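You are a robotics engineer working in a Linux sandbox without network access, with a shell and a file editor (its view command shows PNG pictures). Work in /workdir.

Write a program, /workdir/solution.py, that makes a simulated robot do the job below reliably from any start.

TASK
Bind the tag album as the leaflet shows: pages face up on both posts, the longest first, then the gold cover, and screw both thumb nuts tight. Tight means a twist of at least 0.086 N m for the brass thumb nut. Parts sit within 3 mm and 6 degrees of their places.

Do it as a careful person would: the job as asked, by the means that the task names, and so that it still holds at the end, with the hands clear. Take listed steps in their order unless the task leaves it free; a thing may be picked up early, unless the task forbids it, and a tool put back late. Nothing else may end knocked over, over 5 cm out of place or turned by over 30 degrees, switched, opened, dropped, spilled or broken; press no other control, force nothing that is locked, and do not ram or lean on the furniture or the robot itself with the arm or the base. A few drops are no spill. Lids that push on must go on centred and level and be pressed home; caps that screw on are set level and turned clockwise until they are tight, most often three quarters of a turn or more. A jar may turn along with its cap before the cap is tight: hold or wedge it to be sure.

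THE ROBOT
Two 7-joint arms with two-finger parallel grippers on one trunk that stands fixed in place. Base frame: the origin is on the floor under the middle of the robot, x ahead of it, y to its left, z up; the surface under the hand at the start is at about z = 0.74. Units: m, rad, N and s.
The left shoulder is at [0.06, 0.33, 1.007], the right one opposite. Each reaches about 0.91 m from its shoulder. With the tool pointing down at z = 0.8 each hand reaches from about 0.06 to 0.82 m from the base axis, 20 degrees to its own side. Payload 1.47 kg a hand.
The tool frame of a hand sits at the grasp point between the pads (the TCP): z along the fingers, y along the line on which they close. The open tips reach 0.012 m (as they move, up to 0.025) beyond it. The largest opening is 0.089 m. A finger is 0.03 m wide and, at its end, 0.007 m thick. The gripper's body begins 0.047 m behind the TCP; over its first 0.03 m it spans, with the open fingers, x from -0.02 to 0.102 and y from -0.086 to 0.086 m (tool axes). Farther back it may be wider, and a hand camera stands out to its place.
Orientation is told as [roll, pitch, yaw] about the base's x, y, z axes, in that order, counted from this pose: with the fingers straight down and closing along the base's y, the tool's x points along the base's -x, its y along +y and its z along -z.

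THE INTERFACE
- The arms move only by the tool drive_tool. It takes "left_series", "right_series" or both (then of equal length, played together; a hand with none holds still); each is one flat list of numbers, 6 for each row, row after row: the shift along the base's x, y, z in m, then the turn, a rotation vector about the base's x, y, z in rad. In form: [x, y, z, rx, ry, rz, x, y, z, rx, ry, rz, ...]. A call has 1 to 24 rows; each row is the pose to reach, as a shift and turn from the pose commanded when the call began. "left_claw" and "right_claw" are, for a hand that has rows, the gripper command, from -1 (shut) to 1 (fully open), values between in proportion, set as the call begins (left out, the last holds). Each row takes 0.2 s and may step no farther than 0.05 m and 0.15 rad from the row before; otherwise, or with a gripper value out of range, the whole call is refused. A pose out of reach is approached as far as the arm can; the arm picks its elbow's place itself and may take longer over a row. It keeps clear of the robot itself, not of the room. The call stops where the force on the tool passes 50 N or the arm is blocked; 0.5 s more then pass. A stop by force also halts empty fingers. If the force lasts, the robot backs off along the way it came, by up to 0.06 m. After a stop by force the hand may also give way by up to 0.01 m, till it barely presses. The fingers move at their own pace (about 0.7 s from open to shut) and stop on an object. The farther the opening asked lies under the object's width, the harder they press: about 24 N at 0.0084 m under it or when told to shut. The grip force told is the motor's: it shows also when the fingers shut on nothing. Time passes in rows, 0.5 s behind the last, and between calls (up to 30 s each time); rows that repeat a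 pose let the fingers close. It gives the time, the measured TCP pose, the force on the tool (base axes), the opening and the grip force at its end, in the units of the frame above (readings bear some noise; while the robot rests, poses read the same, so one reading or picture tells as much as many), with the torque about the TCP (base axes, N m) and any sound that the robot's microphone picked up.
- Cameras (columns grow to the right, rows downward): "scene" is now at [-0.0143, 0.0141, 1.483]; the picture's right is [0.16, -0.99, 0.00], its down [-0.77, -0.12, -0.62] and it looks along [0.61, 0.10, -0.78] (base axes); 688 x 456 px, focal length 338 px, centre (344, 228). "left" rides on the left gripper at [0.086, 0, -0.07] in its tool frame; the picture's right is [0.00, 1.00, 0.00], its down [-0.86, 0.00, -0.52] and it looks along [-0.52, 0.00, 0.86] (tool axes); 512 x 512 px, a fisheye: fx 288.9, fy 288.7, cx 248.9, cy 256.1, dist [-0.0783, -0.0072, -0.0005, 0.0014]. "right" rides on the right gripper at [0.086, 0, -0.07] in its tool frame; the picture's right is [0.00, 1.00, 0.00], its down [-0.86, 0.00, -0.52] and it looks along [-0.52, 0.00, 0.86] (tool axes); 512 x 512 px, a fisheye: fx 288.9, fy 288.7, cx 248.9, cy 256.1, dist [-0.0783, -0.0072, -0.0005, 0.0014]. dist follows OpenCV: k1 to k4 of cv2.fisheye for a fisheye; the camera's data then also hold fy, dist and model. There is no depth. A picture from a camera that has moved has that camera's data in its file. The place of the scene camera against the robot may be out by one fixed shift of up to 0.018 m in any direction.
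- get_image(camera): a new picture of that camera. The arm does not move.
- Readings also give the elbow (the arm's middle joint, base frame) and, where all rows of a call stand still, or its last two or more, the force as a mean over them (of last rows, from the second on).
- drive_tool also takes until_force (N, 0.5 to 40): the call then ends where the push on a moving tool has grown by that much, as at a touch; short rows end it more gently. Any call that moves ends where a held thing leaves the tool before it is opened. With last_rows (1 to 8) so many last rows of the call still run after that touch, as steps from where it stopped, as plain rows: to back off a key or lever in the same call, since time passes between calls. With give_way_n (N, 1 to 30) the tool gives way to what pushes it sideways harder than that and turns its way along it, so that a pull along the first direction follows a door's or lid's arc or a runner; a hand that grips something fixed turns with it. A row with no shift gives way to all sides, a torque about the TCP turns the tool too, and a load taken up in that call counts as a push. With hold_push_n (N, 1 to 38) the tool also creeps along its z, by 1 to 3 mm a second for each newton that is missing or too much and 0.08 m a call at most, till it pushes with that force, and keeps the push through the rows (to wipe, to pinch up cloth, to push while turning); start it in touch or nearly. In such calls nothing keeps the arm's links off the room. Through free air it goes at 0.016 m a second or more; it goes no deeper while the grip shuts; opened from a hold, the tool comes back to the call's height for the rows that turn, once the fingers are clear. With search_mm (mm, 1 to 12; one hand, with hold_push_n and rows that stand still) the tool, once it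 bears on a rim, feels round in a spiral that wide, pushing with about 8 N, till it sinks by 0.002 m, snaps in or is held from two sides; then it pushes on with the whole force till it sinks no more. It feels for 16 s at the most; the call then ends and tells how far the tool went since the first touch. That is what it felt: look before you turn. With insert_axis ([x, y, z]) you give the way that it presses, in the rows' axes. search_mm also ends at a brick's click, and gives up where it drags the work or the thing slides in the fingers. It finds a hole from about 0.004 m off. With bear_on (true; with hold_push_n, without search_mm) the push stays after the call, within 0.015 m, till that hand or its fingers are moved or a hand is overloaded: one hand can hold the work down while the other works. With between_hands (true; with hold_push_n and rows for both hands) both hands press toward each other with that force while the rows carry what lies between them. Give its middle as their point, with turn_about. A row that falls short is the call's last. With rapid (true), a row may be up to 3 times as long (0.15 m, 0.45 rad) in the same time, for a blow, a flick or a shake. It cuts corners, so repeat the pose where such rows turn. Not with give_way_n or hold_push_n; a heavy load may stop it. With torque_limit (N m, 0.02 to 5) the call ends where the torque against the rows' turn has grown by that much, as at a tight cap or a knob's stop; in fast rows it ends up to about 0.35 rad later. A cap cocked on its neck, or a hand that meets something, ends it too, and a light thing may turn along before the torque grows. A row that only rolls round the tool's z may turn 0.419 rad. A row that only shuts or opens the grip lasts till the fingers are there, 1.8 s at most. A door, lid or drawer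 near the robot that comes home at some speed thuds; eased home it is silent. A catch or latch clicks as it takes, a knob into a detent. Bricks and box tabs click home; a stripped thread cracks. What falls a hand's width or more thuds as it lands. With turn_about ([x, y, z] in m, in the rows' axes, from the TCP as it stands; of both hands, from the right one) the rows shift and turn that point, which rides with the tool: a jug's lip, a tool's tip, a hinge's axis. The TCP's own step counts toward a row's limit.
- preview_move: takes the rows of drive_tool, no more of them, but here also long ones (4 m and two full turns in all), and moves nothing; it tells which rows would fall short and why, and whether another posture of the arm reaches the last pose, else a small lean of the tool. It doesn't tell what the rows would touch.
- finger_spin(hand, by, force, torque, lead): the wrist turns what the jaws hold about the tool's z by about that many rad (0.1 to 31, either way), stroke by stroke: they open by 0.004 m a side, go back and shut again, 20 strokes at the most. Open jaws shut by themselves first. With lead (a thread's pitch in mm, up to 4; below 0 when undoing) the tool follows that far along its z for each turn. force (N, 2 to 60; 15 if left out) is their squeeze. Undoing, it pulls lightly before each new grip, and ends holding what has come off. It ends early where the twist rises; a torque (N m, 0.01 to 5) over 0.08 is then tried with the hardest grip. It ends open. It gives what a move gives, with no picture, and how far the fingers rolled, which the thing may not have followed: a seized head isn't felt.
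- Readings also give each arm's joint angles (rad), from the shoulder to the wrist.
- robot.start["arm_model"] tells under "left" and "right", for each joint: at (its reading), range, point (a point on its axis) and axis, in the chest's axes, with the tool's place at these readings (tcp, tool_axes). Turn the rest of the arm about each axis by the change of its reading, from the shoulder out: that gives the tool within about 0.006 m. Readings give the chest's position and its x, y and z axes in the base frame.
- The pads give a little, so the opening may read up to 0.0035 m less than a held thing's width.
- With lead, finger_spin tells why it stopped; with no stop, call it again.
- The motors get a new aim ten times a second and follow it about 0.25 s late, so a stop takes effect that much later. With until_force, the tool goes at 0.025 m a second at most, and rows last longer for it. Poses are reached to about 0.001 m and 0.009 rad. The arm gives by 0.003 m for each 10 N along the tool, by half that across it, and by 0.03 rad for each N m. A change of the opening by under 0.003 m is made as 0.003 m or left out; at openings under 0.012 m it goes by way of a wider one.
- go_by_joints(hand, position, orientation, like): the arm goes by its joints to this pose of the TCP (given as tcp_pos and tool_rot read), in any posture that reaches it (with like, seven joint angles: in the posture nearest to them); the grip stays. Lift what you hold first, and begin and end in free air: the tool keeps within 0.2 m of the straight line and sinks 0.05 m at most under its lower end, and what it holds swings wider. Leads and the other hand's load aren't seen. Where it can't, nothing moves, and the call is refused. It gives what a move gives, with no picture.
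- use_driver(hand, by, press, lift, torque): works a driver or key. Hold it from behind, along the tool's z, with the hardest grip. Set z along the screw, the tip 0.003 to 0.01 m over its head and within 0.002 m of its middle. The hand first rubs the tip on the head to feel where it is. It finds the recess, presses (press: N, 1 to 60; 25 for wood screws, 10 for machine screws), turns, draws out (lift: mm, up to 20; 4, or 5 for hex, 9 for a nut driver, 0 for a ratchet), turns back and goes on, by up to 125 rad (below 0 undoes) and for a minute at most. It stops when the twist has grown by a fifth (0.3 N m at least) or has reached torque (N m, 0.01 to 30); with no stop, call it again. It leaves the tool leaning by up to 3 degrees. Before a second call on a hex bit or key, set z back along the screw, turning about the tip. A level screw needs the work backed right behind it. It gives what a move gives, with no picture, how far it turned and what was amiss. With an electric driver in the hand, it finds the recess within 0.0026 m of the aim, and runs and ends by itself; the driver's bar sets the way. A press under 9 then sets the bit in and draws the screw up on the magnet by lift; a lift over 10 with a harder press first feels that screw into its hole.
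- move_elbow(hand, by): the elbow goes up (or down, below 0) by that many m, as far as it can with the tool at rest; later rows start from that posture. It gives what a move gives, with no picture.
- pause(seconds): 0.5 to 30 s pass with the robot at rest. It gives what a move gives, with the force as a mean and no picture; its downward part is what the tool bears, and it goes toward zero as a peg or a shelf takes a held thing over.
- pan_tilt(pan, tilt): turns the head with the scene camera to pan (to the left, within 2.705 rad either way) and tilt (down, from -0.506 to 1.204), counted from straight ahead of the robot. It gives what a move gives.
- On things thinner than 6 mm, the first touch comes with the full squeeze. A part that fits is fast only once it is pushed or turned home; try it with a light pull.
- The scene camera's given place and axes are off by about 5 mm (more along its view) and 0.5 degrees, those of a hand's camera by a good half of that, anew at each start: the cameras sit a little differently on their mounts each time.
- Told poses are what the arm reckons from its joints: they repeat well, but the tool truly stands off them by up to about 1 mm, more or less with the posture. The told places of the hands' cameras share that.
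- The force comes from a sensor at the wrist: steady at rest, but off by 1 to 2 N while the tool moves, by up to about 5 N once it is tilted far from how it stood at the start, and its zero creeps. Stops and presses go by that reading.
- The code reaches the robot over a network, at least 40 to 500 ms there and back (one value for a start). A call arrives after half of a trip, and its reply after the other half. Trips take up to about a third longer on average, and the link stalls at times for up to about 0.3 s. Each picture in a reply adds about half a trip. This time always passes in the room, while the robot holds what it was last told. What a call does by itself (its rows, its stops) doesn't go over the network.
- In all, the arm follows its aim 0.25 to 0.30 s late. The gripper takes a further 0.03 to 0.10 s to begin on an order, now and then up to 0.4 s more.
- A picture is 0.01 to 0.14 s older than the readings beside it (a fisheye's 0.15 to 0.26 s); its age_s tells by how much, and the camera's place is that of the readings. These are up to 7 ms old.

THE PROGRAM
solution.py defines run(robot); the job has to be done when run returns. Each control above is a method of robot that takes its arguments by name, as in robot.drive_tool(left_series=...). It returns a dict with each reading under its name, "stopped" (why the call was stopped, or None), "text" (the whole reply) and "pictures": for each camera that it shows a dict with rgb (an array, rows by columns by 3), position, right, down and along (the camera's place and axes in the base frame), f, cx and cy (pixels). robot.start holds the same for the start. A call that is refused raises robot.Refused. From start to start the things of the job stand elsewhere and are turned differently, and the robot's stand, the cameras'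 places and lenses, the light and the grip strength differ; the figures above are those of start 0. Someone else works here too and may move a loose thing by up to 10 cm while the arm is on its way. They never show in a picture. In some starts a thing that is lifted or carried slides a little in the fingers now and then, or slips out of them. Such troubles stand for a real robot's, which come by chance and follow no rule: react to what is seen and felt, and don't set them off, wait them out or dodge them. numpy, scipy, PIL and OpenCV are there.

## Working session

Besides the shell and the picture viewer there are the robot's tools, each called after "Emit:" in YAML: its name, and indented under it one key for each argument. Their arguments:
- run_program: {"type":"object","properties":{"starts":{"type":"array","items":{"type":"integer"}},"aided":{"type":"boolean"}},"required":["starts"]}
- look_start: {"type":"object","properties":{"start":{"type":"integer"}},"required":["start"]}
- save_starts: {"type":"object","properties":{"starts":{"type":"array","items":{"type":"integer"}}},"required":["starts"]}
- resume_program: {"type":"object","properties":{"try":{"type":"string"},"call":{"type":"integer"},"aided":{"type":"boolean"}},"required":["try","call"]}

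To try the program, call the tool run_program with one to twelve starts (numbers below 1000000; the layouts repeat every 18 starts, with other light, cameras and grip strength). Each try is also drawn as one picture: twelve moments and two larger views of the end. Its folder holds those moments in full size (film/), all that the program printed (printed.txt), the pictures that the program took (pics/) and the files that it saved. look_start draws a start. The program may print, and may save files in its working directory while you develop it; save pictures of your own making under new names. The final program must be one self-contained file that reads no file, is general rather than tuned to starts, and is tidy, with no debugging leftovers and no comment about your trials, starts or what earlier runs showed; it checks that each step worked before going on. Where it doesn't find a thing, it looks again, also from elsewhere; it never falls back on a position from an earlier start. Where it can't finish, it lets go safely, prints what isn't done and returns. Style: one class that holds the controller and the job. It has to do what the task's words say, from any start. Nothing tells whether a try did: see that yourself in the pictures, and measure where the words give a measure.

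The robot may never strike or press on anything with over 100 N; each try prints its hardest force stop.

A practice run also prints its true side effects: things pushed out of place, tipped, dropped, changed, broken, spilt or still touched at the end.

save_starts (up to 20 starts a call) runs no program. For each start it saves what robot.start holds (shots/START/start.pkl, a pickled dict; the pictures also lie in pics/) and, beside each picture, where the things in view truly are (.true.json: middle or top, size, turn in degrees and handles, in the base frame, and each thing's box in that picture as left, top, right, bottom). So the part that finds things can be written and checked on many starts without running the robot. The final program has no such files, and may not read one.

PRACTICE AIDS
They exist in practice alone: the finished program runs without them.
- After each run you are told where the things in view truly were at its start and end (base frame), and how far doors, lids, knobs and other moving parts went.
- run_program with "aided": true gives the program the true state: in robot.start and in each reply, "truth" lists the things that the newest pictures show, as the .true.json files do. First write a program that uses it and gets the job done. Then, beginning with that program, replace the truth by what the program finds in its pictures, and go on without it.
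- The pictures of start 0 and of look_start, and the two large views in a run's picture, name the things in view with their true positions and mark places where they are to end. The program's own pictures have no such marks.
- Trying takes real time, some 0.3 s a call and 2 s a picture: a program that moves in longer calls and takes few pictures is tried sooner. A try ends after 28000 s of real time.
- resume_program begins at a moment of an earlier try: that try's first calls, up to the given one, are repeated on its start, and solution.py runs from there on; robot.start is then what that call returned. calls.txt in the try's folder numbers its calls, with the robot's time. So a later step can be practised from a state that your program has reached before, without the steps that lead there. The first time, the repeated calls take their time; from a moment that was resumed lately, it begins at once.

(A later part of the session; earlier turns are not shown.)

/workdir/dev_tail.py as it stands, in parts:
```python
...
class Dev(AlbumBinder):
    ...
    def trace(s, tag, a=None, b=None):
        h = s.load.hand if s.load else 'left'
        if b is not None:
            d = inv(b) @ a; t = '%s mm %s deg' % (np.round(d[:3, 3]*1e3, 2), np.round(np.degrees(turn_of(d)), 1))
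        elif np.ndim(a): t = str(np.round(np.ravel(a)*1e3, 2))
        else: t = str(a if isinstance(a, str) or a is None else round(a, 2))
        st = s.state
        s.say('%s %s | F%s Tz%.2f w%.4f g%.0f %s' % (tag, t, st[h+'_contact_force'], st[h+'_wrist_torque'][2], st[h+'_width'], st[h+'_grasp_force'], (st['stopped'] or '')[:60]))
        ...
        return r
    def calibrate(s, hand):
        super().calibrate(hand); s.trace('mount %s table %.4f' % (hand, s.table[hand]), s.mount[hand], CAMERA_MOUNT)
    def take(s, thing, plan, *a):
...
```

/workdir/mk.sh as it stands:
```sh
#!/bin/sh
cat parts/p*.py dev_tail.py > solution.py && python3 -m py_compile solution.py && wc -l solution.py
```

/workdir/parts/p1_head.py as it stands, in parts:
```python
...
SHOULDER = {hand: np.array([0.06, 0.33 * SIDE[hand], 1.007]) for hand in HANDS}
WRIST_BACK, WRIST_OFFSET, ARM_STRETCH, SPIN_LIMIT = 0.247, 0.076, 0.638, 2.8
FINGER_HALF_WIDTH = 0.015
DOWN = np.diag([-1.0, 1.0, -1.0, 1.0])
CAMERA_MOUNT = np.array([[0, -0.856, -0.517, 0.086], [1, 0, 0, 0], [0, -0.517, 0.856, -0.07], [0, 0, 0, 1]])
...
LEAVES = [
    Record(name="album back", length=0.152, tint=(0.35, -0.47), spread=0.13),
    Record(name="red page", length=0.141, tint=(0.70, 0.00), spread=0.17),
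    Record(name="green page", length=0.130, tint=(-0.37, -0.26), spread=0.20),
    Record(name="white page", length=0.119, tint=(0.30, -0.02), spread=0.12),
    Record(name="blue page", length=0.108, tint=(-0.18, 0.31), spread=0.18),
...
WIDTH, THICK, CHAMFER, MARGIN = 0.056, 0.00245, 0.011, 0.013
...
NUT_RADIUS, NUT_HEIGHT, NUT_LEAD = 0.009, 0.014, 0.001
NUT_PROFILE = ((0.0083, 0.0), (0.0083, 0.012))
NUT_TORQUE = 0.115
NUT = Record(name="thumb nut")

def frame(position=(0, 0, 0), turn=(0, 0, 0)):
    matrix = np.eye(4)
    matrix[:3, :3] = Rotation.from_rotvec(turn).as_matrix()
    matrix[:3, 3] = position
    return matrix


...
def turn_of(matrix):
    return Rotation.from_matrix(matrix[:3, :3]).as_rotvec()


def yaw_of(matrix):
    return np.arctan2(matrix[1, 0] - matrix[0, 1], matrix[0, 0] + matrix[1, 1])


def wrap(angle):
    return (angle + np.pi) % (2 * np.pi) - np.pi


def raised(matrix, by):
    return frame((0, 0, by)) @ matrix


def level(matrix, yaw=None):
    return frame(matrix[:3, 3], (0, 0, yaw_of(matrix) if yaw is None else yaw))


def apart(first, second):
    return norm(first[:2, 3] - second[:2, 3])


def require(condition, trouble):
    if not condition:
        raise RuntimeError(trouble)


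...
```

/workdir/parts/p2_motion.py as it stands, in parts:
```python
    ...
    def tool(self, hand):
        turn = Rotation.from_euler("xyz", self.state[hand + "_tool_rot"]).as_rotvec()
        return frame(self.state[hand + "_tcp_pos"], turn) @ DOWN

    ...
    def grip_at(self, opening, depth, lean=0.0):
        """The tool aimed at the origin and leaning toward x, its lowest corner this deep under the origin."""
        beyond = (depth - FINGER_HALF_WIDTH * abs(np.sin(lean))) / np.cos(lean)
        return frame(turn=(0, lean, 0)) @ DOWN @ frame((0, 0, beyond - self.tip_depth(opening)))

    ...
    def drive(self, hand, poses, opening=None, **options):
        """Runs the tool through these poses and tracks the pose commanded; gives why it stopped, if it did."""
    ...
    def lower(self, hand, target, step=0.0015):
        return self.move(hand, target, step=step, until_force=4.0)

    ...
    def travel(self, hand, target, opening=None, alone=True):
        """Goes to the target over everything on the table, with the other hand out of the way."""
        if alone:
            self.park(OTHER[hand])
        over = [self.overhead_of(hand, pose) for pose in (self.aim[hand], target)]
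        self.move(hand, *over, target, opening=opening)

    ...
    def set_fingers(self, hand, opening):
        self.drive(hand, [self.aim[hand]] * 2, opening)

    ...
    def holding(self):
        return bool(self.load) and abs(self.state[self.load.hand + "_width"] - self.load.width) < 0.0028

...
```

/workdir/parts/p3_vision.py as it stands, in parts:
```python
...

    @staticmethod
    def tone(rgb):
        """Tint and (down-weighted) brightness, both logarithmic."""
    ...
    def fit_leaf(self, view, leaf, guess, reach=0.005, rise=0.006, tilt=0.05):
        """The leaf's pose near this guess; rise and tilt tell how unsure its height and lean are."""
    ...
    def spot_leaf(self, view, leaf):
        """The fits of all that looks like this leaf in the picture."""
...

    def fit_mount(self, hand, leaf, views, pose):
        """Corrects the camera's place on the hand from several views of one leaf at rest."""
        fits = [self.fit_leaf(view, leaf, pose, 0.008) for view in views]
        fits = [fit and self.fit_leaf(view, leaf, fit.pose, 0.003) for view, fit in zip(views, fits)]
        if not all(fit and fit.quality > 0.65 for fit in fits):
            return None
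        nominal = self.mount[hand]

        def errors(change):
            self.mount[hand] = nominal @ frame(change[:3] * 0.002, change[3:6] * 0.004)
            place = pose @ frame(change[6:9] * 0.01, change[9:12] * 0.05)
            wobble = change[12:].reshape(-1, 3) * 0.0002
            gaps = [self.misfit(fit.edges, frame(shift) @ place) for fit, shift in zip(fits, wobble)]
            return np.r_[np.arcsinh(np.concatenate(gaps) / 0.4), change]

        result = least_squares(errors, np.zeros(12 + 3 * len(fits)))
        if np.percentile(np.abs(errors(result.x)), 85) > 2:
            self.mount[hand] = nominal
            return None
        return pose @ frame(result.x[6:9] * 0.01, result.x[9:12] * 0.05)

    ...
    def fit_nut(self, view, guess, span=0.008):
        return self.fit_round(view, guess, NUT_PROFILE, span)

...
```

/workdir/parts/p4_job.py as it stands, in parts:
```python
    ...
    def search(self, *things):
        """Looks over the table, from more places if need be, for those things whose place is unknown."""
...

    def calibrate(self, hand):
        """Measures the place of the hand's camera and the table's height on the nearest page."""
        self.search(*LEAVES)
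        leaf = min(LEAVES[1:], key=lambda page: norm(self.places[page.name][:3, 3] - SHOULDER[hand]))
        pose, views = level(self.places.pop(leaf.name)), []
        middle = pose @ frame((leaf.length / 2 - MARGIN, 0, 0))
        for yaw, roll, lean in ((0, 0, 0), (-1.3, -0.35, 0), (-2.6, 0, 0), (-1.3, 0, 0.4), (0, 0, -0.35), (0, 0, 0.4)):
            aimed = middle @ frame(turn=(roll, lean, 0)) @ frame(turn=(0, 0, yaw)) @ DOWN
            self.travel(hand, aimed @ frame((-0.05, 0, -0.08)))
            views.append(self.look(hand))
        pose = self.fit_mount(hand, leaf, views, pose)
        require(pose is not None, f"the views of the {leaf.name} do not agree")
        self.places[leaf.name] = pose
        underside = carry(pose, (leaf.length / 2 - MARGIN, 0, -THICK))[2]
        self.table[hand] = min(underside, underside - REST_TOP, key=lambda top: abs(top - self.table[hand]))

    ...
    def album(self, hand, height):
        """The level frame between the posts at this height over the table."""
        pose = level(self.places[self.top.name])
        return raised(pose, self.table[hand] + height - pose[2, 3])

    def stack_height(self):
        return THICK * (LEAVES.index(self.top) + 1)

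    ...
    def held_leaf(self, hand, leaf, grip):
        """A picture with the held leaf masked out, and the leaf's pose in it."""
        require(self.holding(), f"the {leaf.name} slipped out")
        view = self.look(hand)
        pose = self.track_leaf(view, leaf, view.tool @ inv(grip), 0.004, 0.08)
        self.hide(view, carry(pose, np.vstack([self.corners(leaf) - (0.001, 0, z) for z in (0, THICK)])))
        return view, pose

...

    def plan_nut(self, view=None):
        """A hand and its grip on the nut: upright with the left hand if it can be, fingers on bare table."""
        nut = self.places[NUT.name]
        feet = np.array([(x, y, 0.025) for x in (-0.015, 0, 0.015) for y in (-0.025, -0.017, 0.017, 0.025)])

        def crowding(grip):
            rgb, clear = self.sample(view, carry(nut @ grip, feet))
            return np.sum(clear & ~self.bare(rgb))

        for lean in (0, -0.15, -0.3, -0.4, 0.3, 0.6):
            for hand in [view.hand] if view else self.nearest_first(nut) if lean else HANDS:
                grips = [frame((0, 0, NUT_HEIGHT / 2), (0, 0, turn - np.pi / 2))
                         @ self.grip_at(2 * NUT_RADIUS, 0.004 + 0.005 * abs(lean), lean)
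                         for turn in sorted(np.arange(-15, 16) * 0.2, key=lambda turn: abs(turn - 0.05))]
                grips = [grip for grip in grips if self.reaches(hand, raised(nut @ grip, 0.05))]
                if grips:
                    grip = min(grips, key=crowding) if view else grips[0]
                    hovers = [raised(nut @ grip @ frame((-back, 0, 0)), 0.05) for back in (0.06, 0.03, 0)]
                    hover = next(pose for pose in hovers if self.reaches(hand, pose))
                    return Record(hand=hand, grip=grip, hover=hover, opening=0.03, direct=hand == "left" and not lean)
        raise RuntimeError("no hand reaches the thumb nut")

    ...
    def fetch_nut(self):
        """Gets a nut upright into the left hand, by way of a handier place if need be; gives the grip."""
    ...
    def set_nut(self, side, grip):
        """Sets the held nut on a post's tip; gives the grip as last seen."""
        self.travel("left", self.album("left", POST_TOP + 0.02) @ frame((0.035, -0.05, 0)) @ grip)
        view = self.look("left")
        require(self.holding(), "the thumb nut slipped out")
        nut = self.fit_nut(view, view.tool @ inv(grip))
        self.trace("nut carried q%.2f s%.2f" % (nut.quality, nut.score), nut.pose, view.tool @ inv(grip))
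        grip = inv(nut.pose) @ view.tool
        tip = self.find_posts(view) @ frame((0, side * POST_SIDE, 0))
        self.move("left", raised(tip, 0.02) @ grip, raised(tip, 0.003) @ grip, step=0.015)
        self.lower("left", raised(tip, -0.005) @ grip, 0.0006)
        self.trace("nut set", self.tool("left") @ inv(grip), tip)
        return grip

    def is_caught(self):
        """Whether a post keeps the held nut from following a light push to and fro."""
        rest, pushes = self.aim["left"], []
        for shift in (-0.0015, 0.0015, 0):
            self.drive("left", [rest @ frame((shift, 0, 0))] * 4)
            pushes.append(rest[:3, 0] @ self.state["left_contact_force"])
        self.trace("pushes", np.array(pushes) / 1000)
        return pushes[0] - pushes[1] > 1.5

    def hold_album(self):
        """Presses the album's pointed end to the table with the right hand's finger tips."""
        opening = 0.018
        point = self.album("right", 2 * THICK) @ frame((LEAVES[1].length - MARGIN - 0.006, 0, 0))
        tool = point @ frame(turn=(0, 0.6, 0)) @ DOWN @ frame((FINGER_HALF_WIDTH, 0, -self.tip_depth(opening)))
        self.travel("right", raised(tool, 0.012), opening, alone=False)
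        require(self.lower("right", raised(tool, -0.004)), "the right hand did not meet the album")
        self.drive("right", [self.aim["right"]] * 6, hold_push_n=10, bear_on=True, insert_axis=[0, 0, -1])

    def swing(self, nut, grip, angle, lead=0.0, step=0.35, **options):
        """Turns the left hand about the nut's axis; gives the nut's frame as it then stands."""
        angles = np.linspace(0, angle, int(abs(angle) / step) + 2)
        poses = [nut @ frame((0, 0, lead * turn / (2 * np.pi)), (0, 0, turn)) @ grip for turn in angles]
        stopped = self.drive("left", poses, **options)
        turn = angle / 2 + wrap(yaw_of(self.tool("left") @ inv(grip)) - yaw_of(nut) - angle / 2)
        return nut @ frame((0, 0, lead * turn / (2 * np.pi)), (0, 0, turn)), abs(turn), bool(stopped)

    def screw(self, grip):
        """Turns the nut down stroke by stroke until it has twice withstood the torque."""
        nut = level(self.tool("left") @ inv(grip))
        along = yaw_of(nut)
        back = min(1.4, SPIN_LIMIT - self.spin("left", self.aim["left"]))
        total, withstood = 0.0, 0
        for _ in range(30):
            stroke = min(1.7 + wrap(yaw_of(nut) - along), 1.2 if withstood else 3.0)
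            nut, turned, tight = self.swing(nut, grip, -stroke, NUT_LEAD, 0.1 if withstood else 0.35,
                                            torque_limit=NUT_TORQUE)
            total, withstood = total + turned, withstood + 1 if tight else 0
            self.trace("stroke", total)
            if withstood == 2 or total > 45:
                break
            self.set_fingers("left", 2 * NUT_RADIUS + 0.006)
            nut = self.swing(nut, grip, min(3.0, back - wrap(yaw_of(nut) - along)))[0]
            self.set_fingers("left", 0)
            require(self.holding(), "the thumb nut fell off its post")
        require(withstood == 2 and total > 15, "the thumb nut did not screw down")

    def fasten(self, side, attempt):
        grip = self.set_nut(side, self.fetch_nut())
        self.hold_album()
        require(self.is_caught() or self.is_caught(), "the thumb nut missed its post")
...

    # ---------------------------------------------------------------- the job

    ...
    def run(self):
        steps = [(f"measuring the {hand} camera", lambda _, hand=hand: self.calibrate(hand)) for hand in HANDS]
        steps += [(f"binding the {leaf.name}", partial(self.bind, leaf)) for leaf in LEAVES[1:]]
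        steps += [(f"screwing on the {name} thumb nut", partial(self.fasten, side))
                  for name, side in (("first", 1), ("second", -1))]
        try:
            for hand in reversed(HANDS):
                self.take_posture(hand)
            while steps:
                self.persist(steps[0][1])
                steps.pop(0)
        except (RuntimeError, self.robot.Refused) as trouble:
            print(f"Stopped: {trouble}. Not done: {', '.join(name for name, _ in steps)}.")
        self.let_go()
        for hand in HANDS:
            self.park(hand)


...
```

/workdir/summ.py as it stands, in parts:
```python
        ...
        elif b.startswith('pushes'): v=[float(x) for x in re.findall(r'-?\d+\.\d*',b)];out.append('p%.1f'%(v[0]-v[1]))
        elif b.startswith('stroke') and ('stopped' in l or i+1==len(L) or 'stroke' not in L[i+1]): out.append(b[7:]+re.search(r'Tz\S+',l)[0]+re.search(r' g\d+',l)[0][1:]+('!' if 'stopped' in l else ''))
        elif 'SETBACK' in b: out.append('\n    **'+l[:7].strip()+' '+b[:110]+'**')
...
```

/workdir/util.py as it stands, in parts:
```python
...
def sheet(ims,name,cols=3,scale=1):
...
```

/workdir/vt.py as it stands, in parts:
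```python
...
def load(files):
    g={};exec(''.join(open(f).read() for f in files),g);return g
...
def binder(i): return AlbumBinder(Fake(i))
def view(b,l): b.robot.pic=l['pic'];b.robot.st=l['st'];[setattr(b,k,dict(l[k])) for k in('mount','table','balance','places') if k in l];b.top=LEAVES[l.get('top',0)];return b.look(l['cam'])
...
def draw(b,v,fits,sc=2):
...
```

View /workdir/my/a.png

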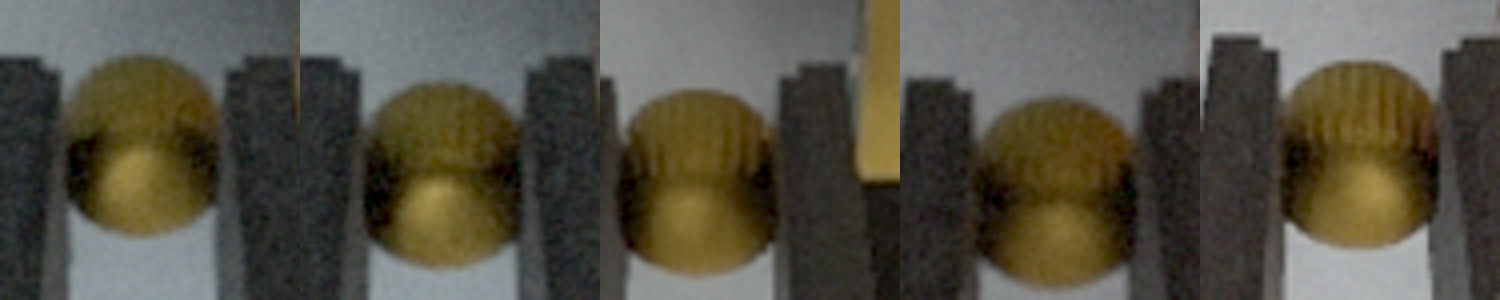

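```bash
cd /workdir && export OMP_NUM_THREADS=1 OPENBLAS_NUM_THREADS=1
cat > t12.py <<'EOF'
from vt import *
for r in sorted(glob.glob('runs/011*')):
    i=int(r.split('start')[1]);b=binder(i);L=pickle.load(open(r+'/log.pkl','rb'))
    for l in [l for l in L if l['tag']=='fasten/set_nut'][:6 if i==101 else 1]:
        v=view(b,l);g=v.tool@inv(frame((0,0,NUT_HEIGHT/2))@b.grip_at(.018,.004))
        F=[b.fit_nut(v,raised(g,-d*1e-3)) for d in range(-4,10,1)]
        print(i,np.array([f.score for f in F]),'x at 0: %.1f'%((inv(g)@F[4].pose)[0,3]*1e3))
EOF
python3 t12.py
```

```text
100 [0.51 0.54 0.56 0.58 0.6  0.6  0.6  0.59 0.58 0.56 0.55 0.53 0.51 0.48] x at 0: 0.2
101 [0.34 0.36 0.38 0.4  0.44 0.47 0.51 0.53 0.56 0.58 0.59 0.6  0.61 0.61] x at 0: -4.3
101 [0.48 0.51 0.53 0.55 0.57 0.58 0.58 0.57 0.57 0.56 0.54 0.52 0.51 0.49] x at 0: 0.0
101 [0.46 0.5  0.53 0.56 0.59 0.6  0.62 0.63 0.63 0.62 0.61 0.6  0.58 0.56] x at 0: -1.3
101 [0.48 0.5  0.53 0.55 0.57 0.58 0.58 0.58 0.57 0.56 0.55 0.53 0.51 0.49] x at 0: -0.5
101 [0.47 0.5  0.53 0.56 0.59 0.6  0.61 0.61 0.61 0.6  0.59 0.57 0.56 0.54] x at 0: -0.5
103 [0.54 0.56 0.58 0.59 0.6  0.59 0.58 0.57 0.55 0.52 0.5  0.48 0.46 0.44] x at 0: 0.3
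104 [0.47 0.5  0.54 0.56 0.57 0.57 0.57 0.56 0.54 0.52 0.5  0.48 0.46 0.43] x at 0: -0.2
105 [0.53 0.56 0.57 0.59 0.59 0.58 0.58 0.56 0.55 0.52 0.5  0.48 0.46 0.44] x at 0: 0.7
106 [0.52 0.55 0.58 0.6  0.61 0.62 0.62 0.61 0.6  0.59 0.57 0.54 0.52 0.5 ] x at 0: -0.0
107 [0.52 0.55 0.57 0.59 0.6  0.61 0.61 0.6  0.59 0.57 0.55 0.53 0.51 0.49] x at 0: 0.3
109 [0.42 0.44 0.47 0.5  0.52 0.53 0.54 0.54 0.54 0.54 0.53 0.52 0.5  0.48] x at 0: -0.2
110 [0.51 0.54 0.58 0.6  0.62 0.63 0.64 0.64 0.63 0.62 0.61 0.59 0.57 0.55] x at 0: 0.0
111 [0.53 0.56 0.58 0.6  0.61 0.62 0.62 0.61 0.6  0.58 0.56 0.54 0.52 0.49] x at 0: 0.2
112 [0.51 0.54 0.57 0.58 0.59 0.6  0.59 0.59 0.58 0.56 0.54 0.52 0.5  0.48] x at 0: 0.5
```

```bash
cd /workdir && export OMP_NUM_THREADS=1 OPENBLAS_NUM_THREADS=1 && cp -r parts parts_v1 && cat > ed.py <<'EOF'
P1,P2,P3,P4=['parts/'+n for n in('p1_head.py','p2_motion.py','p3_vision.py','p4_job.py')]
def sub(f,a,b):
    s=open(f).read();assert s.count(a)==1,(a,s.count(a));open(f,'w').write(s.replace(a,b))
def between(f,a,b,new):
    s=open(f).read();assert s.count(a)==1,(a,s.count(a));i=s.index(a);j=s.index(b,i);open(f,'w').write(s[:i]+new+s[j:])
EOF
python3 - <<'EOF'
from ed import *
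between(P3,'    def fit_mount(','        nominal = self.mount','''    def fit_mount(self, hand, leaf, views):
        """Corrects the camera's place on the hand from several views of one leaf; gives the leaf's pose."""
        sightings = (self.spot_leaf(view, leaf) for view in views)
        fits = [max(found, key=lambda fit: fit.score) for found in sightings if found]
        require(len(fits) >= len(views) - 1, f"the {leaf.name} was lost from view")
        pose = fits[0].pose
''')
sub(P3,'''            self.mount[hand] = nominal
            return None
''','''            self.mount[hand] = nominal
            raise RuntimeError(f"the views of the {leaf.name} do not agree")
''')
sub(P3,"change[:3] * 0.002,","change[:3] * 0.003,")
between(P4,'    def calibrate(','        pose, views = level(','''    def calibrate(self, hand, attempt):
        """Measures the place of the hand's camera and the table's height on a page nearby."""
        self.search(*LEAVES)
        leaf = sorted(LEAVES[1:], key=lambda page: norm(self.places[page.name][:3, 3] - SHOULDER[hand]))[attempt % 2]
''')
sub(P4,'''        pose = self.fit_mount(hand, leaf, views, pose)
        require(pose is not None, f"the views of the {leaf.name} do not agree")
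        self.places[leaf.name] = pose
''','''        pose = self.places[leaf.name] = self.fit_mount(hand, leaf, views)
''')
sub(P4,'lambda _, hand=hand: self.calibrate(hand)','partial(self.calibrate, hand)')
sub('dev_tail.py',"def calibrate(s, hand):\n        super().calibrate(hand)","def calibrate(s, hand, n):\n        super().calibrate(hand, n)")
sub(P1,"NUT_TORQUE = 0.115\n","NUT_TORQUE, NUT_TURN = 0.105, 34.0\n")
sub(P1,"FINGER_HALF_WIDTH = 0.015\n","FINGER_HALF_WIDTH, GIVE = 0.015, 0.0003\n")
sub(P2,'''    @staticmethod
    def tip_depth''','''    def force(self, hand):
        return np.array(self.state[hand + "_contact_force"])

    @staticmethod
    def tip_depth''')
between(P4,'        nut = self.fit_nut(view, view.tool @ inv(grip))','        self.trace("nut carried','''        guess = view.tool @ inv(grip)
        nut = max((self.fit_nut(view, raised(guess, -slide)) for slide in np.arange(0, 0.009, 0.001)),
                  key=lambda fit: fit.score - 20 * apart(fit.pose, guess))
''')
sub(P4,'''rest[:3, 0] @ self.state["left_contact_force"]''','''rest[:3, 0] @ self.force("left")''')
between(P4,'    def hold_album(','    # ---------------------------------------------------------------- the job','''    def hold_album(self):
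        """Presses the album's pointed end to the table with the right hand; gives the force reading to keep."""
        opening = 0.018
        point = self.album("right", 2 * THICK) @ frame((LEAVES[1].length - MARGIN - 0.006, 0, 0))
        tool = point @ frame(turn=(0, 0.6, 0)) @ DOWN @ frame((FINGER_HALF_WIDTH, 0, -self.tip_depth(opening)))
        self.travel("right", raised(tool, 0.012), opening, alone=False)
        press = self.force("right") + (0, 0, 11)
        require(self.lower("right", raised(tool, -0.006)), "the right hand did not meet the album")
        self.keep_pressing(press)
        return press

    def keep_pressing(self, press):
        """Trims the right hand until it presses straight down, so that the album does not creep."""
        for _ in range(8):
            excess = self.force("right") - press
            if norm(excess) > 1.5:
                self.trace("trim", excess / 1000)
                self.drive("right", [frame(GIVE * excess) @ self.aim["right"]] * 2)

    def swing(self, nut, grip, angle, lead=0.0, step=0.35, **options):
        """Turns the left hand about the nut's axis; gives the angle that it made."""
        angles = np.linspace(0.12 * np.sign(angle), angle, int(abs(angle) / step) + 2)
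        poses = [nut @ frame((0, 0, lead * turn / (2 * np.pi)), (0, 0, turn)) @ grip for turn in angles]
        self.drive("left", poses, **options)
        return angle / 2 + wrap(yaw_of(self.tool("left") @ inv(grip)) - yaw_of(nut) - angle / 2)

    def screw(self, grip, press, back):
        """Turns the nut down in strokes that begin at this angle; tells whether it twice withstood the torque."""
        axis = level(self.tool("left") @ inv(grip))
        cover = self.table["left"] + self.stack_height()
        angle, total, withstood = 0.0, 0.0, 0
        for _ in range(45):
            self.keep_pressing(press)
            turn = self.swing(axis @ frame(turn=(0, 0, angle)), grip, STROKE_END - angle, NUT_LEAD,
                              0.1 if withstood else 0.35, torque_limit=NUT_TORQUE)
            angle, total = angle + turn, total - turn
            tight = "torque" in (self.state["stopped"] or "") and total > 0.75 * NUT_TURN
            withstood = withstood + 1 if tight else 0
            self.trace("stroke", total)
            if withstood == 2 or total > 1.25 * NUT_TURN:
                break
            strain = self.force("left")
            self.set_fingers("left", 2 * NUT_RADIUS + 0.006)
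            axis[:2, 3] += GIVE * (strain - self.force("left"))[:2]
            axis[2, 3] = cover + NUT_LEAD * max(0.0, NUT_TURN - total) / (2 * np.pi)
            grip = self.nut_grip()
            angle += self.swing(axis @ frame(turn=(0, 0, angle)), grip, back - angle)
            self.set_fingers("left", 0)
            require(self.holding(), "the thumb nut fell off its post")
        # The hand springs back after a stop, so the last turn is a plain one.
        self.swing(axis @ frame(turn=(0, 0, angle)), grip, -0.25, step=0.1)
        self.trace("stroke", total + 0.25)
        return withstood == 2

    def fasten(self, side, attempt):
        grip = self.set_nut(side, self.fetch_nut())
        press = self.hold_album()
        require(self.is_caught() or self.is_caught(), "the thumb nut missed its post")
        self.load.home = None
        if not self.screw(grip, press, STROKE_START[side]):
            print("Not done: a thumb nut is on its post, but was not felt to be tight.")

''')
sub(P1,"NUT = Record(",'''# The hand's angles against the album. The second nut's short strokes keep the fingers off the first.
STROKE_START, STROKE_END = {1: 0.0, -1: -1.0}, -2.15
NUT = Record(''')
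sub(P4,'''    def plan_nut(self, view=None):''','''    def nut_grip(self, lean=0.0):
        return raised(self.grip_at(2 * NUT_RADIUS, 0.004 + 0.005 * abs(lean), lean), NUT_HEIGHT / 2)

    def plan_nut(self, view=None):''')
sub(P4,'''[frame((0, 0, NUT_HEIGHT / 2), (0, 0, turn - np.pi / 2))
                         @ self.grip_at(2 * NUT_RADIUS, 0.004 + 0.005 * abs(lean), lean)
''','''[frame(turn=(0, 0, turn - np.pi / 2)) @ self.nut_grip(lean)
''')
EOF
./mk.sh; cat > t13.py <<'EOF'
from vt import *
for r in sorted(glob.glob('runs/011*'))[int(sys.argv[1])::2][:3]:
    i=int(r.split('start')[1]);b=binder(i);L=pickle.load(open(r+'/log.pkl','rb'))
    for h,n in(('left',3),('right',9)):
        pl=L[n-1]['places'] or L[n]['places'];leaf=[p for p in LEAVES if p.name not in L[n]['places']][0]
        V=[view(b,l) for l in L[n:n+6]];t=time.time();b.fit_mount(h,leaf,V)
        d=inv(L[15]['mount'][h])@b.mount[h];print(i,h,leaf.name,d[:3,3]*1e3,np.degrees(turn_of(d)),'%.0fs'%(time.time()-t))
EOF
python3 t13.py 0 > o0 & python3 t13.py 1; wait; cat o0
```

```text
880 solution.py
101 left white page [ 0.    0.05 -0.01] [ 0.01  0.   -0.  ] 11s
101 right red page [ 0.01  0.06 -0.02] [ 0.01 -0.01  0.01] 12s
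103 left white page [ 0.01 -0.03 -0.02] [-0.01 -0.01  0.02] 11s
103 right red page [-0.06 -0.01 -0.02] [-0.01  0.02 -0.01] 12s
105 left white page [-0.03 -0.02  0.01] [-0.01  0.01 -0.  ] 12s
105 right red page [ 0.02  0.03 -0.  ] [ 0.01 -0.01 -0.01] 12s
100 left white page [ 0.08  0.03 -0.02] [ 0.01 -0.03  0.01] 11s
100 right red page [ 0.03 -0.03 -0.03] [-0.02 -0.01 -0.01] 12s
102 left white page [-0.02 -0.09  0.06] [-0.02  0.01  0.  ] 13s
102 right red page [4.42 3.18 0.82] [-0.19  0.16 -0.02] 12s
104 left white page [ 0.02 -0.03  0.07] [ 0.01 -0.01 -0.  ] 15s
104 right red page [-0.01  0.03  0.  ] [ 0.01  0.01 -0.  ] 11s
```

Emit:
run_program:
  starts: [102,112,113,114]

```text
start 102: the program ran to its end; ended at 722 s after 431 calls; force stops 0; side effects: none; picture: runs/013_start102/film.png
truly, at the start (base frame, m): album back middle [0.539, 0.061, 0.751], turned -90.0 degrees; red album page middle [0.416, -0.087, 0.757], turned -111.0 degrees; green album page middle [0.683, 0.226, 0.757], turned -91.0 degrees; white album page middle [0.511, 0.23, 0.757], turned -91.0 degrees; blue album page middle [0.576, -0.149, 0.757], turned -111.0 degrees; pink album page middle [0.597, 0.228, 0.757], turned -91.0 degrees; gold album cover middle [0.496, -0.118, 0.757], turned -111.0 degrees; brass thumb nut middle [0.611, -0.006, 0.747], turned 180.0 degrees; brass thumb nut middle [0.401, 0.128, 0.747], turned -55.0 degrees; page rest middle [0.496, -0.118, 0.748], turned -111.0 degrees; white joy topper middle [0.505, -0.29, 0.765], turned -90.0 degrees; page rest middle [0.597, 0.228, 0.748], turned -91.0 degrees; rainbow trimmings board middle [0.59, -0.29, 0.751], turned -90.0 degrees; thick rainbow tag middle [0.655, -0.257, 0.763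], turned -90.0 degrees; silver jewel middle [0.58, -0.33, 0.765], turned -90.0 degrees; berry sprig middle [0.635, -0.329, 0.765], turned -90.0 degrees
truly, at the end (base frame, m): album back middle [0.537, 0.065, 0.751], turned -87.0 degrees; red album page middle [0.536, 0.071, 0.744], turned -87.0 degrees; green album page middle [0.536, 0.077, 0.746], turned -87.0 degrees; white album page middle [0.536, 0.081, 0.749], turned -87.0 degrees; blue album page middle [0.535, 0.088, 0.751], turned -88.0 degrees; pink album page middle [0.535, 0.093, 0.753], turned -88.0 degrees; gold album cover middle [0.535, 0.098, 0.756], turned -88.0 degrees; brass thumb nut middle [0.551, 0.129, 0.764], turned 49.0 degrees; brass thumb nut middle [0.517, 0.127, 0.764], turned 167.0 degrees; white joy topper middle [0.505, -0.29, 0.765], turned -90.0 degrees; silver jewel middle [0.58, -0.33, 0.765], turned -90.0 degrees; rainbow trimmings board middle [0.59, -0.29, 0.751], turned -90.0 degrees; berry sprig middle [0.635, -0.329, 0.765], turned -90.0 degrees; page rest middle [0.597, 0.228, 0.748], turned -91.0 degrees; burgundy trimmings board middle [0.59, -0.66, 0.751], turned -90.0 degrees; sample card middle [0.685, -0.475, 0.745], turned -90.0 degrees

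start 112: the program ran to its end; ended at 753 s after 423 calls; force stops 0; side effects: none; picture: runs/013_start112/film.png
truly, at the start (base frame, m): album back middle [0.634, 0.028, 0.751], turned -112.0 degrees; red album page middle [0.536, -0.18, 0.757], turned -96.0 degrees; green album page middle [0.682, 0.216, 0.757], turned -74.0 degrees; white album page middle [0.517, 0.168, 0.757], turned -74.0 degrees; blue album page middle [0.707, -0.196, 0.757], turned -96.0 degrees; pink album page middle [0.6, 0.192, 0.757], turned -74.0 degrees; gold album cover middle [0.621, -0.188, 0.757], turned -96.0 degrees; brass thumb nut middle [0.482, 0.021, 0.747], turned -97.0 degrees; brass thumb nut middle [0.424, -0.003, 0.747], turned -126.0 degrees; page rest middle [0.6, 0.192, 0.748], turned -74.0 degrees; white joy topper middle [0.555, -0.34, 0.765], turned -90.0 degrees; page rest middle [0.621, -0.188, 0.748], turned -96.0 degrees; silver jewel middle [0.63, -0.38, 0.765], turned -90.0 degrees; rainbow trimmings board middle [0.64, -0.34, 0.751], turned -90.0 degrees; thick rainbow tag middle [0.705, -0.307, 0.763], turned -90.0 degrees
truly, at the end (base frame, m): album back middle [0.633, 0.03, 0.751], turned -112.0 degrees; red album page middle [0.635, 0.035, 0.744], turned -112.0 degrees; green album page middle [0.637, 0.041, 0.746], turned -111.0 degrees; white album page middle [0.639, 0.046, 0.749], turned -111.0 degrees; blue album page middle [0.641, 0.052, 0.751], turned -111.0 degrees; pink album page middle [0.643, 0.056, 0.753], turned -112.0 degrees; gold album cover middle [0.645, 0.061, 0.756], turned -112.0 degrees; brass thumb nut middle [0.672, 0.083, 0.764], turned 96.0 degrees; brass thumb nut middle [0.641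, 0.095, 0.764], turned 64.0 degrees; white joy topper middle [0.555, -0.34, 0.765], turned -90.0 degrees; silver jewel middle [0.63, -0.38, 0.765], turned -90.0 degrees; rainbow trimmings board middle [0.64, -0.34, 0.751], turned -90.0 degrees; page rest middle [0.6, 0.192, 0.748], turned -74.0 degrees; berry sprig middle [0.685, -0.379, 0.765], turned -90.0 degrees; thick rainbow tag middle [0.705, -0.307, 0.763], turned -90.0 degrees; fir sprig middle [0.74, -0.378, 0.765], turned -90.0 degrees

start 113: the program ran to its end; ended at 743 s after 433 calls; force stops 0; side effects: none; picture: runs/013_start113/film.png
truly, at the start (base frame, m): album back middle [0.61, 0.007, 0.751], turned -82.0 degrees; red album page middle [0.446, -0.172, 0.757], turned -91.0 degrees; green album page middle [0.704, 0.182, 0.757], turned -92.0 degrees; white album page middle [0.532, 0.188, 0.757], turned -92.0 degrees; blue album page middle [0.618, -0.176, 0.757], turned -91.0 degrees; pink album page middle [0.618, 0.185, 0.757], turned -92.0 degrees; gold album cover middle [0.532, -0.174, 0.757], turned -91.0 degrees; brass thumb nut middle [0.771, 0.042, 0.747], turned -113.0 degrees; brass thumb nut middle [0.505, 0.031, 0.747], turned -162.0 degrees; page rest middle [0.532, -0.174, 0.748], turned -91.0 degrees; white joy topper middle [0.555, -0.34, 0.765], turned -90.0 degrees; rainbow trimmings board middle [0.64, -0.34, 0.751], turned -90.0 degrees; silver jewel middle [0.63, -0.38, 0.765], turned -90.0 degrees; thick rainbow tag middle [0.705, -0.307, 0.763], turned -90.0 degrees; page rest middle [0.618, 0.185, 0.748], turned -92.0 degrees; berry sprig middle [0.685, -0.379, 0.765], turned -90.0 degrees
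truly, at the end (base frame, m): album back middle [0.612, 0.009, 0.751], turned -83.0 degrees; red album page middle [0.612, 0.014, 0.744], turned -83.0 degrees; green album page middle [0.611, 0.02, 0.746], turned -83.0 degrees; white album page middle [0.61, 0.025, 0.749], turned -83.0 degrees; blue album page middle [0.61, 0.03, 0.751], turned -82.0 degrees; pink album page middle [0.61, 0.037, 0.753], turned -82.0 degrees; gold album cover middle [0.609, 0.041, 0.756], turned -82.0 degrees; brass thumb nut middle [0.621, 0.073, 0.764], turned 111.0 degrees; brass thumb nut middle [0.588, 0.069, 0.764], turned 55.0 degrees; white joy topper middle [0.555, -0.34, 0.765], turned -90.0 degrees; silver jewel middle [0.63, -0.38, 0.765], turned -90.0 degrees; rainbow trimmings board middle [0.64, -0.34, 0.751], turned -90.0 degrees; berry sprig middle [0.685, -0.379, 0.765], turned -90.0 degrees; page rest middle [0.618, 0.185, 0.748], turned -92.0 degrees; page rest middle [0.532, -0.174, 0.748], turned -91.0 degrees; thick rainbow tag middle [0.705, -0.307, 0.763], turned -90.0 degrees

start 114: the program ran to its end; ended at 419 s after 210 calls; force stops 0; side effects: none; picture: runs/013_start114/film.png
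truly, at the start (base frame, m): album back middle [0.621, -0.135, 0.751], turned -93.0 degrees; red album page middle [0.558, -0.318, 0.757], turned -93.0 degrees; green album page middle [0.716, 0.001, 0.757], turned -97.0 degrees; white album page middle [0.545, 0.021, 0.757], turned -97.0 degrees; blue album page middle [0.73, -0.328, 0.757], turned -93.0 degrees; pink album page middle [0.631, 0.011, 0.757], turned -97.0 degrees; gold album cover middle [0.644, -0.323, 0.757], turned -93.0 degrees; brass thumb nut middle [0.709, -0.131, 0.747], turned -128.0 degrees; brass thumb nut middle [0.51, -0.206, 0.747], turned -148.0 degrees; page rest middle [0.631, 0.011, 0.748], turned -97.0 degrees; white joy topper middle [0.555, -0.49, 0.765], turned -90.0 degrees; silver jewel middle [0.63, -0.53, 0.765], turned -90.0 degrees; rainbow trimmings board middle [0.64, -0.49, 0.751], turned -90.0 degrees; page rest middle [0.644, -0.323, 0.748], turned -93.0 degrees; berry sprig middle [0.685, -0.529, 0.765], turned -90.0 degrees; thick rainbow tag middle [0.705, -0.457, 0.763], turned -90.0 degrees
truly, at the end (base frame, m): album back middle [0.621, -0.135, 0.751], turned -93.0 degrees; red album page middle [0.621, -0.13, 0.744], turned -93.0 degrees; green album page middle [0.621, -0.124, 0.746], turned -93.0 degrees; white album page middle [0.546, 0.02, 0.757], turned -97.0 degrees; blue album page middle [0.73, -0.328, 0.757], turned -93.0 degrees; pink album page middle [0.627, 0.01, 0.757], turned -97.0 degrees; gold album cover middle [0.644, -0.323, 0.757], turned -93.0 degrees; brass thumb nut middle [0.709, -0.131, 0.747], turned -128.0 degrees; brass thumb nut middle [0.51, -0.206, 0.747], turned -148.0 degrees; white joy topper middle [0.555, -0.49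, 0.765], turned -90.0 degrees; silver jewel middle [0.63, -0.53, 0.765], turned -90.0 degrees; rainbow trimmings board middle [0.64, -0.49, 0.751], turned -90.0 degrees; page rest middle [0.644, -0.323, 0.748], turned -93.0 degrees; berry sprig middle [0.685, -0.529, 0.765], turned -90.0 degrees; thick rainbow tag middle [0.705, -0.457, 0.763], turned -90.0 degrees; fir sprig middle [0.74, -0.528, 0.765], turned -90.0 degrees
Setback: the green page is not where it was expected.
Setback: the green page is not where it was expected.
Setback: something is in the way at the white page.
Setback: the green page is not where it was expected.
Setback: the green page is not where it was expected.
Setback: the green page is not where it was expected.
Stopped: too many setbacks. Not done: binding the white page, binding the blue page, binding the pink page, binding the gold cover, screwing on the first thumb nut, screwing on the second thumb nut.
```

```bash
cd /workdir && export OMP_NUM_THREADS=1 OPENBLAS_NUM_THREADS=1; sed -i "s/or 'stroke' not in L\[i+1\]/or not('stroke' in L[i+1] or 'trim' in L[i+1])/" summ.py; python3 summ.py 013 | cut -c1-400; awk '$1>330' runs/013_start102/trace.txt | cut -c1-100 | sed 's/ w0.*//' | head -48; awk '$1>180 && $1<330' runs/013_start114/trace.txt | cut -c1-160
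```

```text
013_start102 t=711.9 | red:r -14 | green:l -11 | white:l -9 | blue:r -8 | pink:l 2 -5 | gold:r -3 | thumb:l c(q0.96 s0.61 1.2 -0.3) set-2.1 p4.7 34.17Tz-0.09g20! 34.52Tz-0.06g20! 34.77Tz0.09g20 | thumb:l c(q1.00 s0.62 0.8 -0.2) set-2.3 p4.9 34.73Tz-0.06g20! 35.06Tz-0.10g20! 35.31Tz0.10g20
013_start112 t=742.6 | red:r -13 | green:l -11 | white:l -9 | blue:r -7 | pink:l -4 | gold:r -2 | thumb:l c(q0.98 s0.59 0.5 0.5) set-1.2 p3.7 33.8Tz-0.08g27! 33.8Tz-0.03g28! 34.05Tz0.11g28 | thumb:l c(q1.00 s0.61 0.3 0.5) set-1.0 p3.8 34.16Tz-0.04g28! 34.24Tz-0.08g28! 34.49Tz0.14g28
013_start113 t=732.4 | red:r -14 | green:l -11 | white:l -10 | blue:r -5 | pink:l -5 | gold:r -2 | thumb:l 0.30 | thumb:l c(q0.90 s0.54 0.5 0.5) set-1.9 p4.8 33.81Tz-0.08g28! 33.9Tz-0.07g28! 34.15Tz0.16g28 | thumb:l c(q0.83 s0.53 0.0 0.0) set-1.5 p4.9 34.25Tz-0.08g28! 34.4Tz0.03g28! 34.65Tz0.14g28
013_start114 t=407.1 | red:r -13 | green:r 0.20 -10 | white:l 0.30 
    **191.4 #24 SETBACK the green page is not where it was expected** | white:l 0.30 
    **238.4 #29 SETBACK the green page is not where it was expected** | white:l 0.30 
    **278.5 #33 SETBACK something is in the way at the white page** | white:l 0.30 
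    **313.9 #38 SETBACK the green page is not where it was expected** | white:l 0.30 
    **360.6 #43 SETBACK the green page is not where it was expected** | white:l 0.30 
    **407.1 #48 SETBACK the green page is not where it was expected**
 330.4    drive right gap [ 2.1  0.  -2.1] {} F[-1.0, -0.8, 5.2] None
 330.4 trim [-1.8 -1.3 -5.8] | F[-0.6, 0.5, -0.7] Tz0.01
 331.5 trim [-1.8 -0.6 -2.9] | F[-0.6, 0.6, -0.7] Tz0.01
 332.6    drive right gap [ 1.6  0.9 -1.5] {} F[-1.0, 0.0, 8.1] None
 332.6 trim [-1.8 -0.5 -2.9] | F[-0.6, 0.5, -0.7] Tz0.01
 333.6    drive right gap [ 1.7  1.1 -1.8] {} F[-0.2, 0.3, 9.1] None
 333.6 trim [-1.  -0.2 -1.9] | F[-0.6, 0.4, -0.8] Tz0.02
 334.7 trim [-1.6 -0.7  0. ] | F[-0.8, 0.6, -0.8] Tz0.01
 335.8 trim [-1.4 -0.6 -0.2] | F[-0.6, 0.3, -1.1] Tz0.01
 341.3 pushes [ 2.8 -1.9 -0.3] | F[-0.6, -0.3, -0.9] Tz0.01
 343.9 stroke 2.15 | F[0.5, 2.9, -0.8] Tz0.02
 351.4 stroke 4.31 | F[-0.7, 0.4, 0.2] Tz0.00
 358.9 stroke 6.46 | F[-0.2, 0.5, 0.2] Tz0.00
 366.0 stroke 8.62 | F[-1.5, 0.1, 0.2] Tz-0.01
 373.1 stroke 10.77 | F[-1.2, 0.5, 2.4] Tz-0.01
 380.2 stroke 12.93 | F[-2.8, 0.7, 0.2] Tz0.00
 387.2 stroke 15.08 | F[-1.1, 0.8, 2.1] Tz0.00
 394.3 stroke 17.23 | F[-1.5, -0.1, 0.0] Tz-0.02
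 401.4 stroke 19.39 | F[-1.3, -0.4, -0.4] Tz-0.01
 408.6 stroke 21.54 | F[-1.1, 0.4, -0.1] Tz-0.02
 416.1 stroke 23.7 | F[-0.8, 0.1, 0.1] Tz-0.02
 423.2 stroke 25.86 | F[-2.8, 0.1, -0.1] Tz-0.01
 430.7 stroke 28.01 | F[-1.1, 0.2, 0.0] Tz-0.02
 439.0 stroke 30.16 | F[-1.4, 2.5, -0.5] Tz-0.01
 447.2 stroke 32.32 | F[-2.3, -2.2, -0.6] Tz0.01
 454.7 stroke 34.17 | F[-1.5, 0.0, -0.1] Tz-0.09
 459.3 trim [  0.1   0.  -10. ] | F[-1.0, 0.0, -0.5] Tz-0.01
 460.4    drive right gap [ 2.4  0.8 -2.6] {} F[-1.2, -1.0, 6.0] None
 460.4 trim [-2.  -1.5 -5. ] | F[-0.7, -0.2, -0.6] Tz0.01
 461.4 trim [-1.9 -1.4 -2.2] | F[-0.6, 0.1, -0.5] Tz0.00
 462.5    drive right gap [ 1.6  1.  -1. ] {} F[-0.6, 0.6, 8.5] None
 462.5 trim [-1.4  0.1 -2.5] | F[-0.6, -0.1, -0.4] Tz0.00
 463.6    drive right gap [ 1.5  1.1 -1.4] {} F[0.2, 0.9, 9.3] None
 463.6 trim [-0.6  0.4 -1.7] | F[-0.6, -0.1, -0.4] Tz0.00
 464.6    drive right gap [ 1.3  1.1 -1.5] {} F[-0.4, 0.4, 11.3] None
 466.9 stroke 34.52 | F[-0.9, -0.1, 0.1] Tz-0.06
 468.3 stroke 34.77 | F[-0.2, 0.1, -0.2] Tz0.09
 488.7 #48 note thumb nut (array([0.4005, 0.1285, 0.7406]), array([0., 0.]))
 493.5 #49 note thumb nut (array([0.4003, 0.1281, 0.7406]), array([0., 0.]))
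 493.5 take thumb nut left lean 0.00
 498.2 took None | F[-0.5, 0.3, -0.1] Tz0.00
 501.2 nut carried q1.00 s0.62 [ 0.83 -0.16 -1.  ] mm [ 0. -0.  0.] deg | F[-1.0, 0.2, -0.8] Tz0.00 
 506.9    drive left gap [-0.1 -0.1 -2.7] {'until_force': 4.0} F[-0.9, 0.0, -0.1] stopped in row 14 
 506.9 nut set [ 0.09 -0.13 -2.31] mm [-0.   0.1  0. ] deg | F[-0.9, 0.0, -0.1] Tz0.00
 514.1    drive right gap [ 3.1  0.4 -4.6] {'until_force': 4.0} F[1.0, 0.6, 0.6] stopped in row 13 (
 514.1 trim [  0.6   0.2 -10.3] | F[-1.0, 0.1, -0.3] Tz0.01
 515.1    drive right gap [ 1.5  0.2 -2.4] {} F[-1.0, -0.3, 5.4] None
 515.1 trim [-1.4 -0.7 -5.5] | F[-0.9, 0.4, -0.4] Tz0.01
 181.1 #23 note white page (array([0.5512, 0.0669, 0.7588]), array([-96.9,   0.1]))
 181.1 take white page left lean 0.30
 187.6 took None | F[0.1, -0.2, 0.1] Tz0.00 w0.0560 g18 
 191.4 slid [-0.84 -0.4  -0.1 ] mm [ 0.4 -0.2  0. ] deg | F[0.0, 0.0, -0.4] Tz0.01 w0.0560 g19 
 191.4 #24 SETBACK the green page is not where it was expected
 218.2 #27 note green page (array([ 0.6235, -0.0713,  0.7441]), array([-92.8,   1.2]))
 218.2 #27 note white page (array([0.5503, 0.0699, 0.7606]), array([-97. ,   0.3]))
 228.1 #28 note white page (array([0.5513, 0.0677, 0.7587]), array([-96.9,   0.3]))
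 228.1 take white page left lean 0.30
 234.7 took None | F[0.4, 0.1, -0.1] Tz-0.01 w0.0560 g19 
 238.4 slid [-0.22 -0.64  0.36] mm [0.6 0.1 0.2] deg | F[0.0, -0.2, -0.2] Tz0.00 w0.0560 g19 
 238.4 #29 SETBACK the green page is not where it was expected
 265.2 #32 note green page (array([ 0.6238, -0.0714,  0.7444]), array([-92.9,   1. ]))
 265.2 #32 note white page (array([0.5507, 0.0697, 0.7603]), array([-97. ,   0.3]))
 274.1 #33 note white page (array([0.5513, 0.068 , 0.7587]), array([-97. ,   0.2]))
 274.1 take white page left lean 0.30
 278.5    drive left gap [-1.6  0.5 -5.3] {'until_force': 4.0} F[0.3, 0.0, 0.3] stopped in row 6 (left hand): the force on the tool changed by as much as was as
 278.5 #33 SETBACK something is in the way at the white page
 297.3 #36 note white page (array([0.5508, 0.0695, 0.7598]), array([-97.1,   0.4]))
 303.8 #37 note white page (array([0.5515, 0.0675, 0.7585]), array([-97. ,   0.3]))
 303.8 take white page left lean 0.30
 310.3 took None | F[-0.6, 0.4, 3.0] Tz-0.02 w0.0560 g19 
 313.9 slid [ 0.85 -0.08 -1.36] mm [ 0.3 -0.2 -0.1] deg | F[-0.2, -0.1, -0.2] Tz0.01 w0.0560 g18 
 313.9 #38 SETBACK the green page is not where it was expected
```

```bash
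cd /workdir && export OMP_NUM_THREADS=1 OPENBLAS_NUM_THREADS=1; cat > t14.py <<'EOF'
from vt import *
ims=[]
for r,ns in(('013_start114',(20,24)),('009_start6',(24,)),('013_start113',(24,))):
  L=pickle.load(open(f'runs/{r}/log.pkl','rb'));b=binder(114)
  for n in ns:
    l=L[n];v=view(b,l);leaf=LEAVES[l['top']+1];h=v.hand
    lean=np.arcsin(-(b.album(h,0)[:3,0]@v.tool[:3,2]));grip=frame((leaf.length/2-MARGIN,0,0))@b.grip_at(WIDTH,THICK+.004+.01*abs(lean),lean)
    b.load=Record(hand=h,width=WIDTH);v,P=b.held_leaf(h,leaf,grip)
    f=b.fit_leaf(v,b.top,b.album(h,b.stack_height()),.004,.002,.004);print(r,lean,f and (f.quality,f.spine,f.support))
    ims.append(draw(b,v,[(b.top,f)],1)*(.6+.4*v.clear[...,None]))
sheet(ims,'a',4,.8)
EOF
python3 t14.py
```

```text
013_start114 0.19900313962796792 (np.float64(1.0), np.int64(5), np.int64(9))
013_start114 -0.300001883451548 (np.float64(1.0), np.int64(0), np.int64(12))
009_start6 -0.19899658452083047 (np.float64(1.0), np.int64(5), np.int64(13))
013_start113 0.002007285815106319 (np.float64(1.0), np.int64(5), np.int64(11))
```

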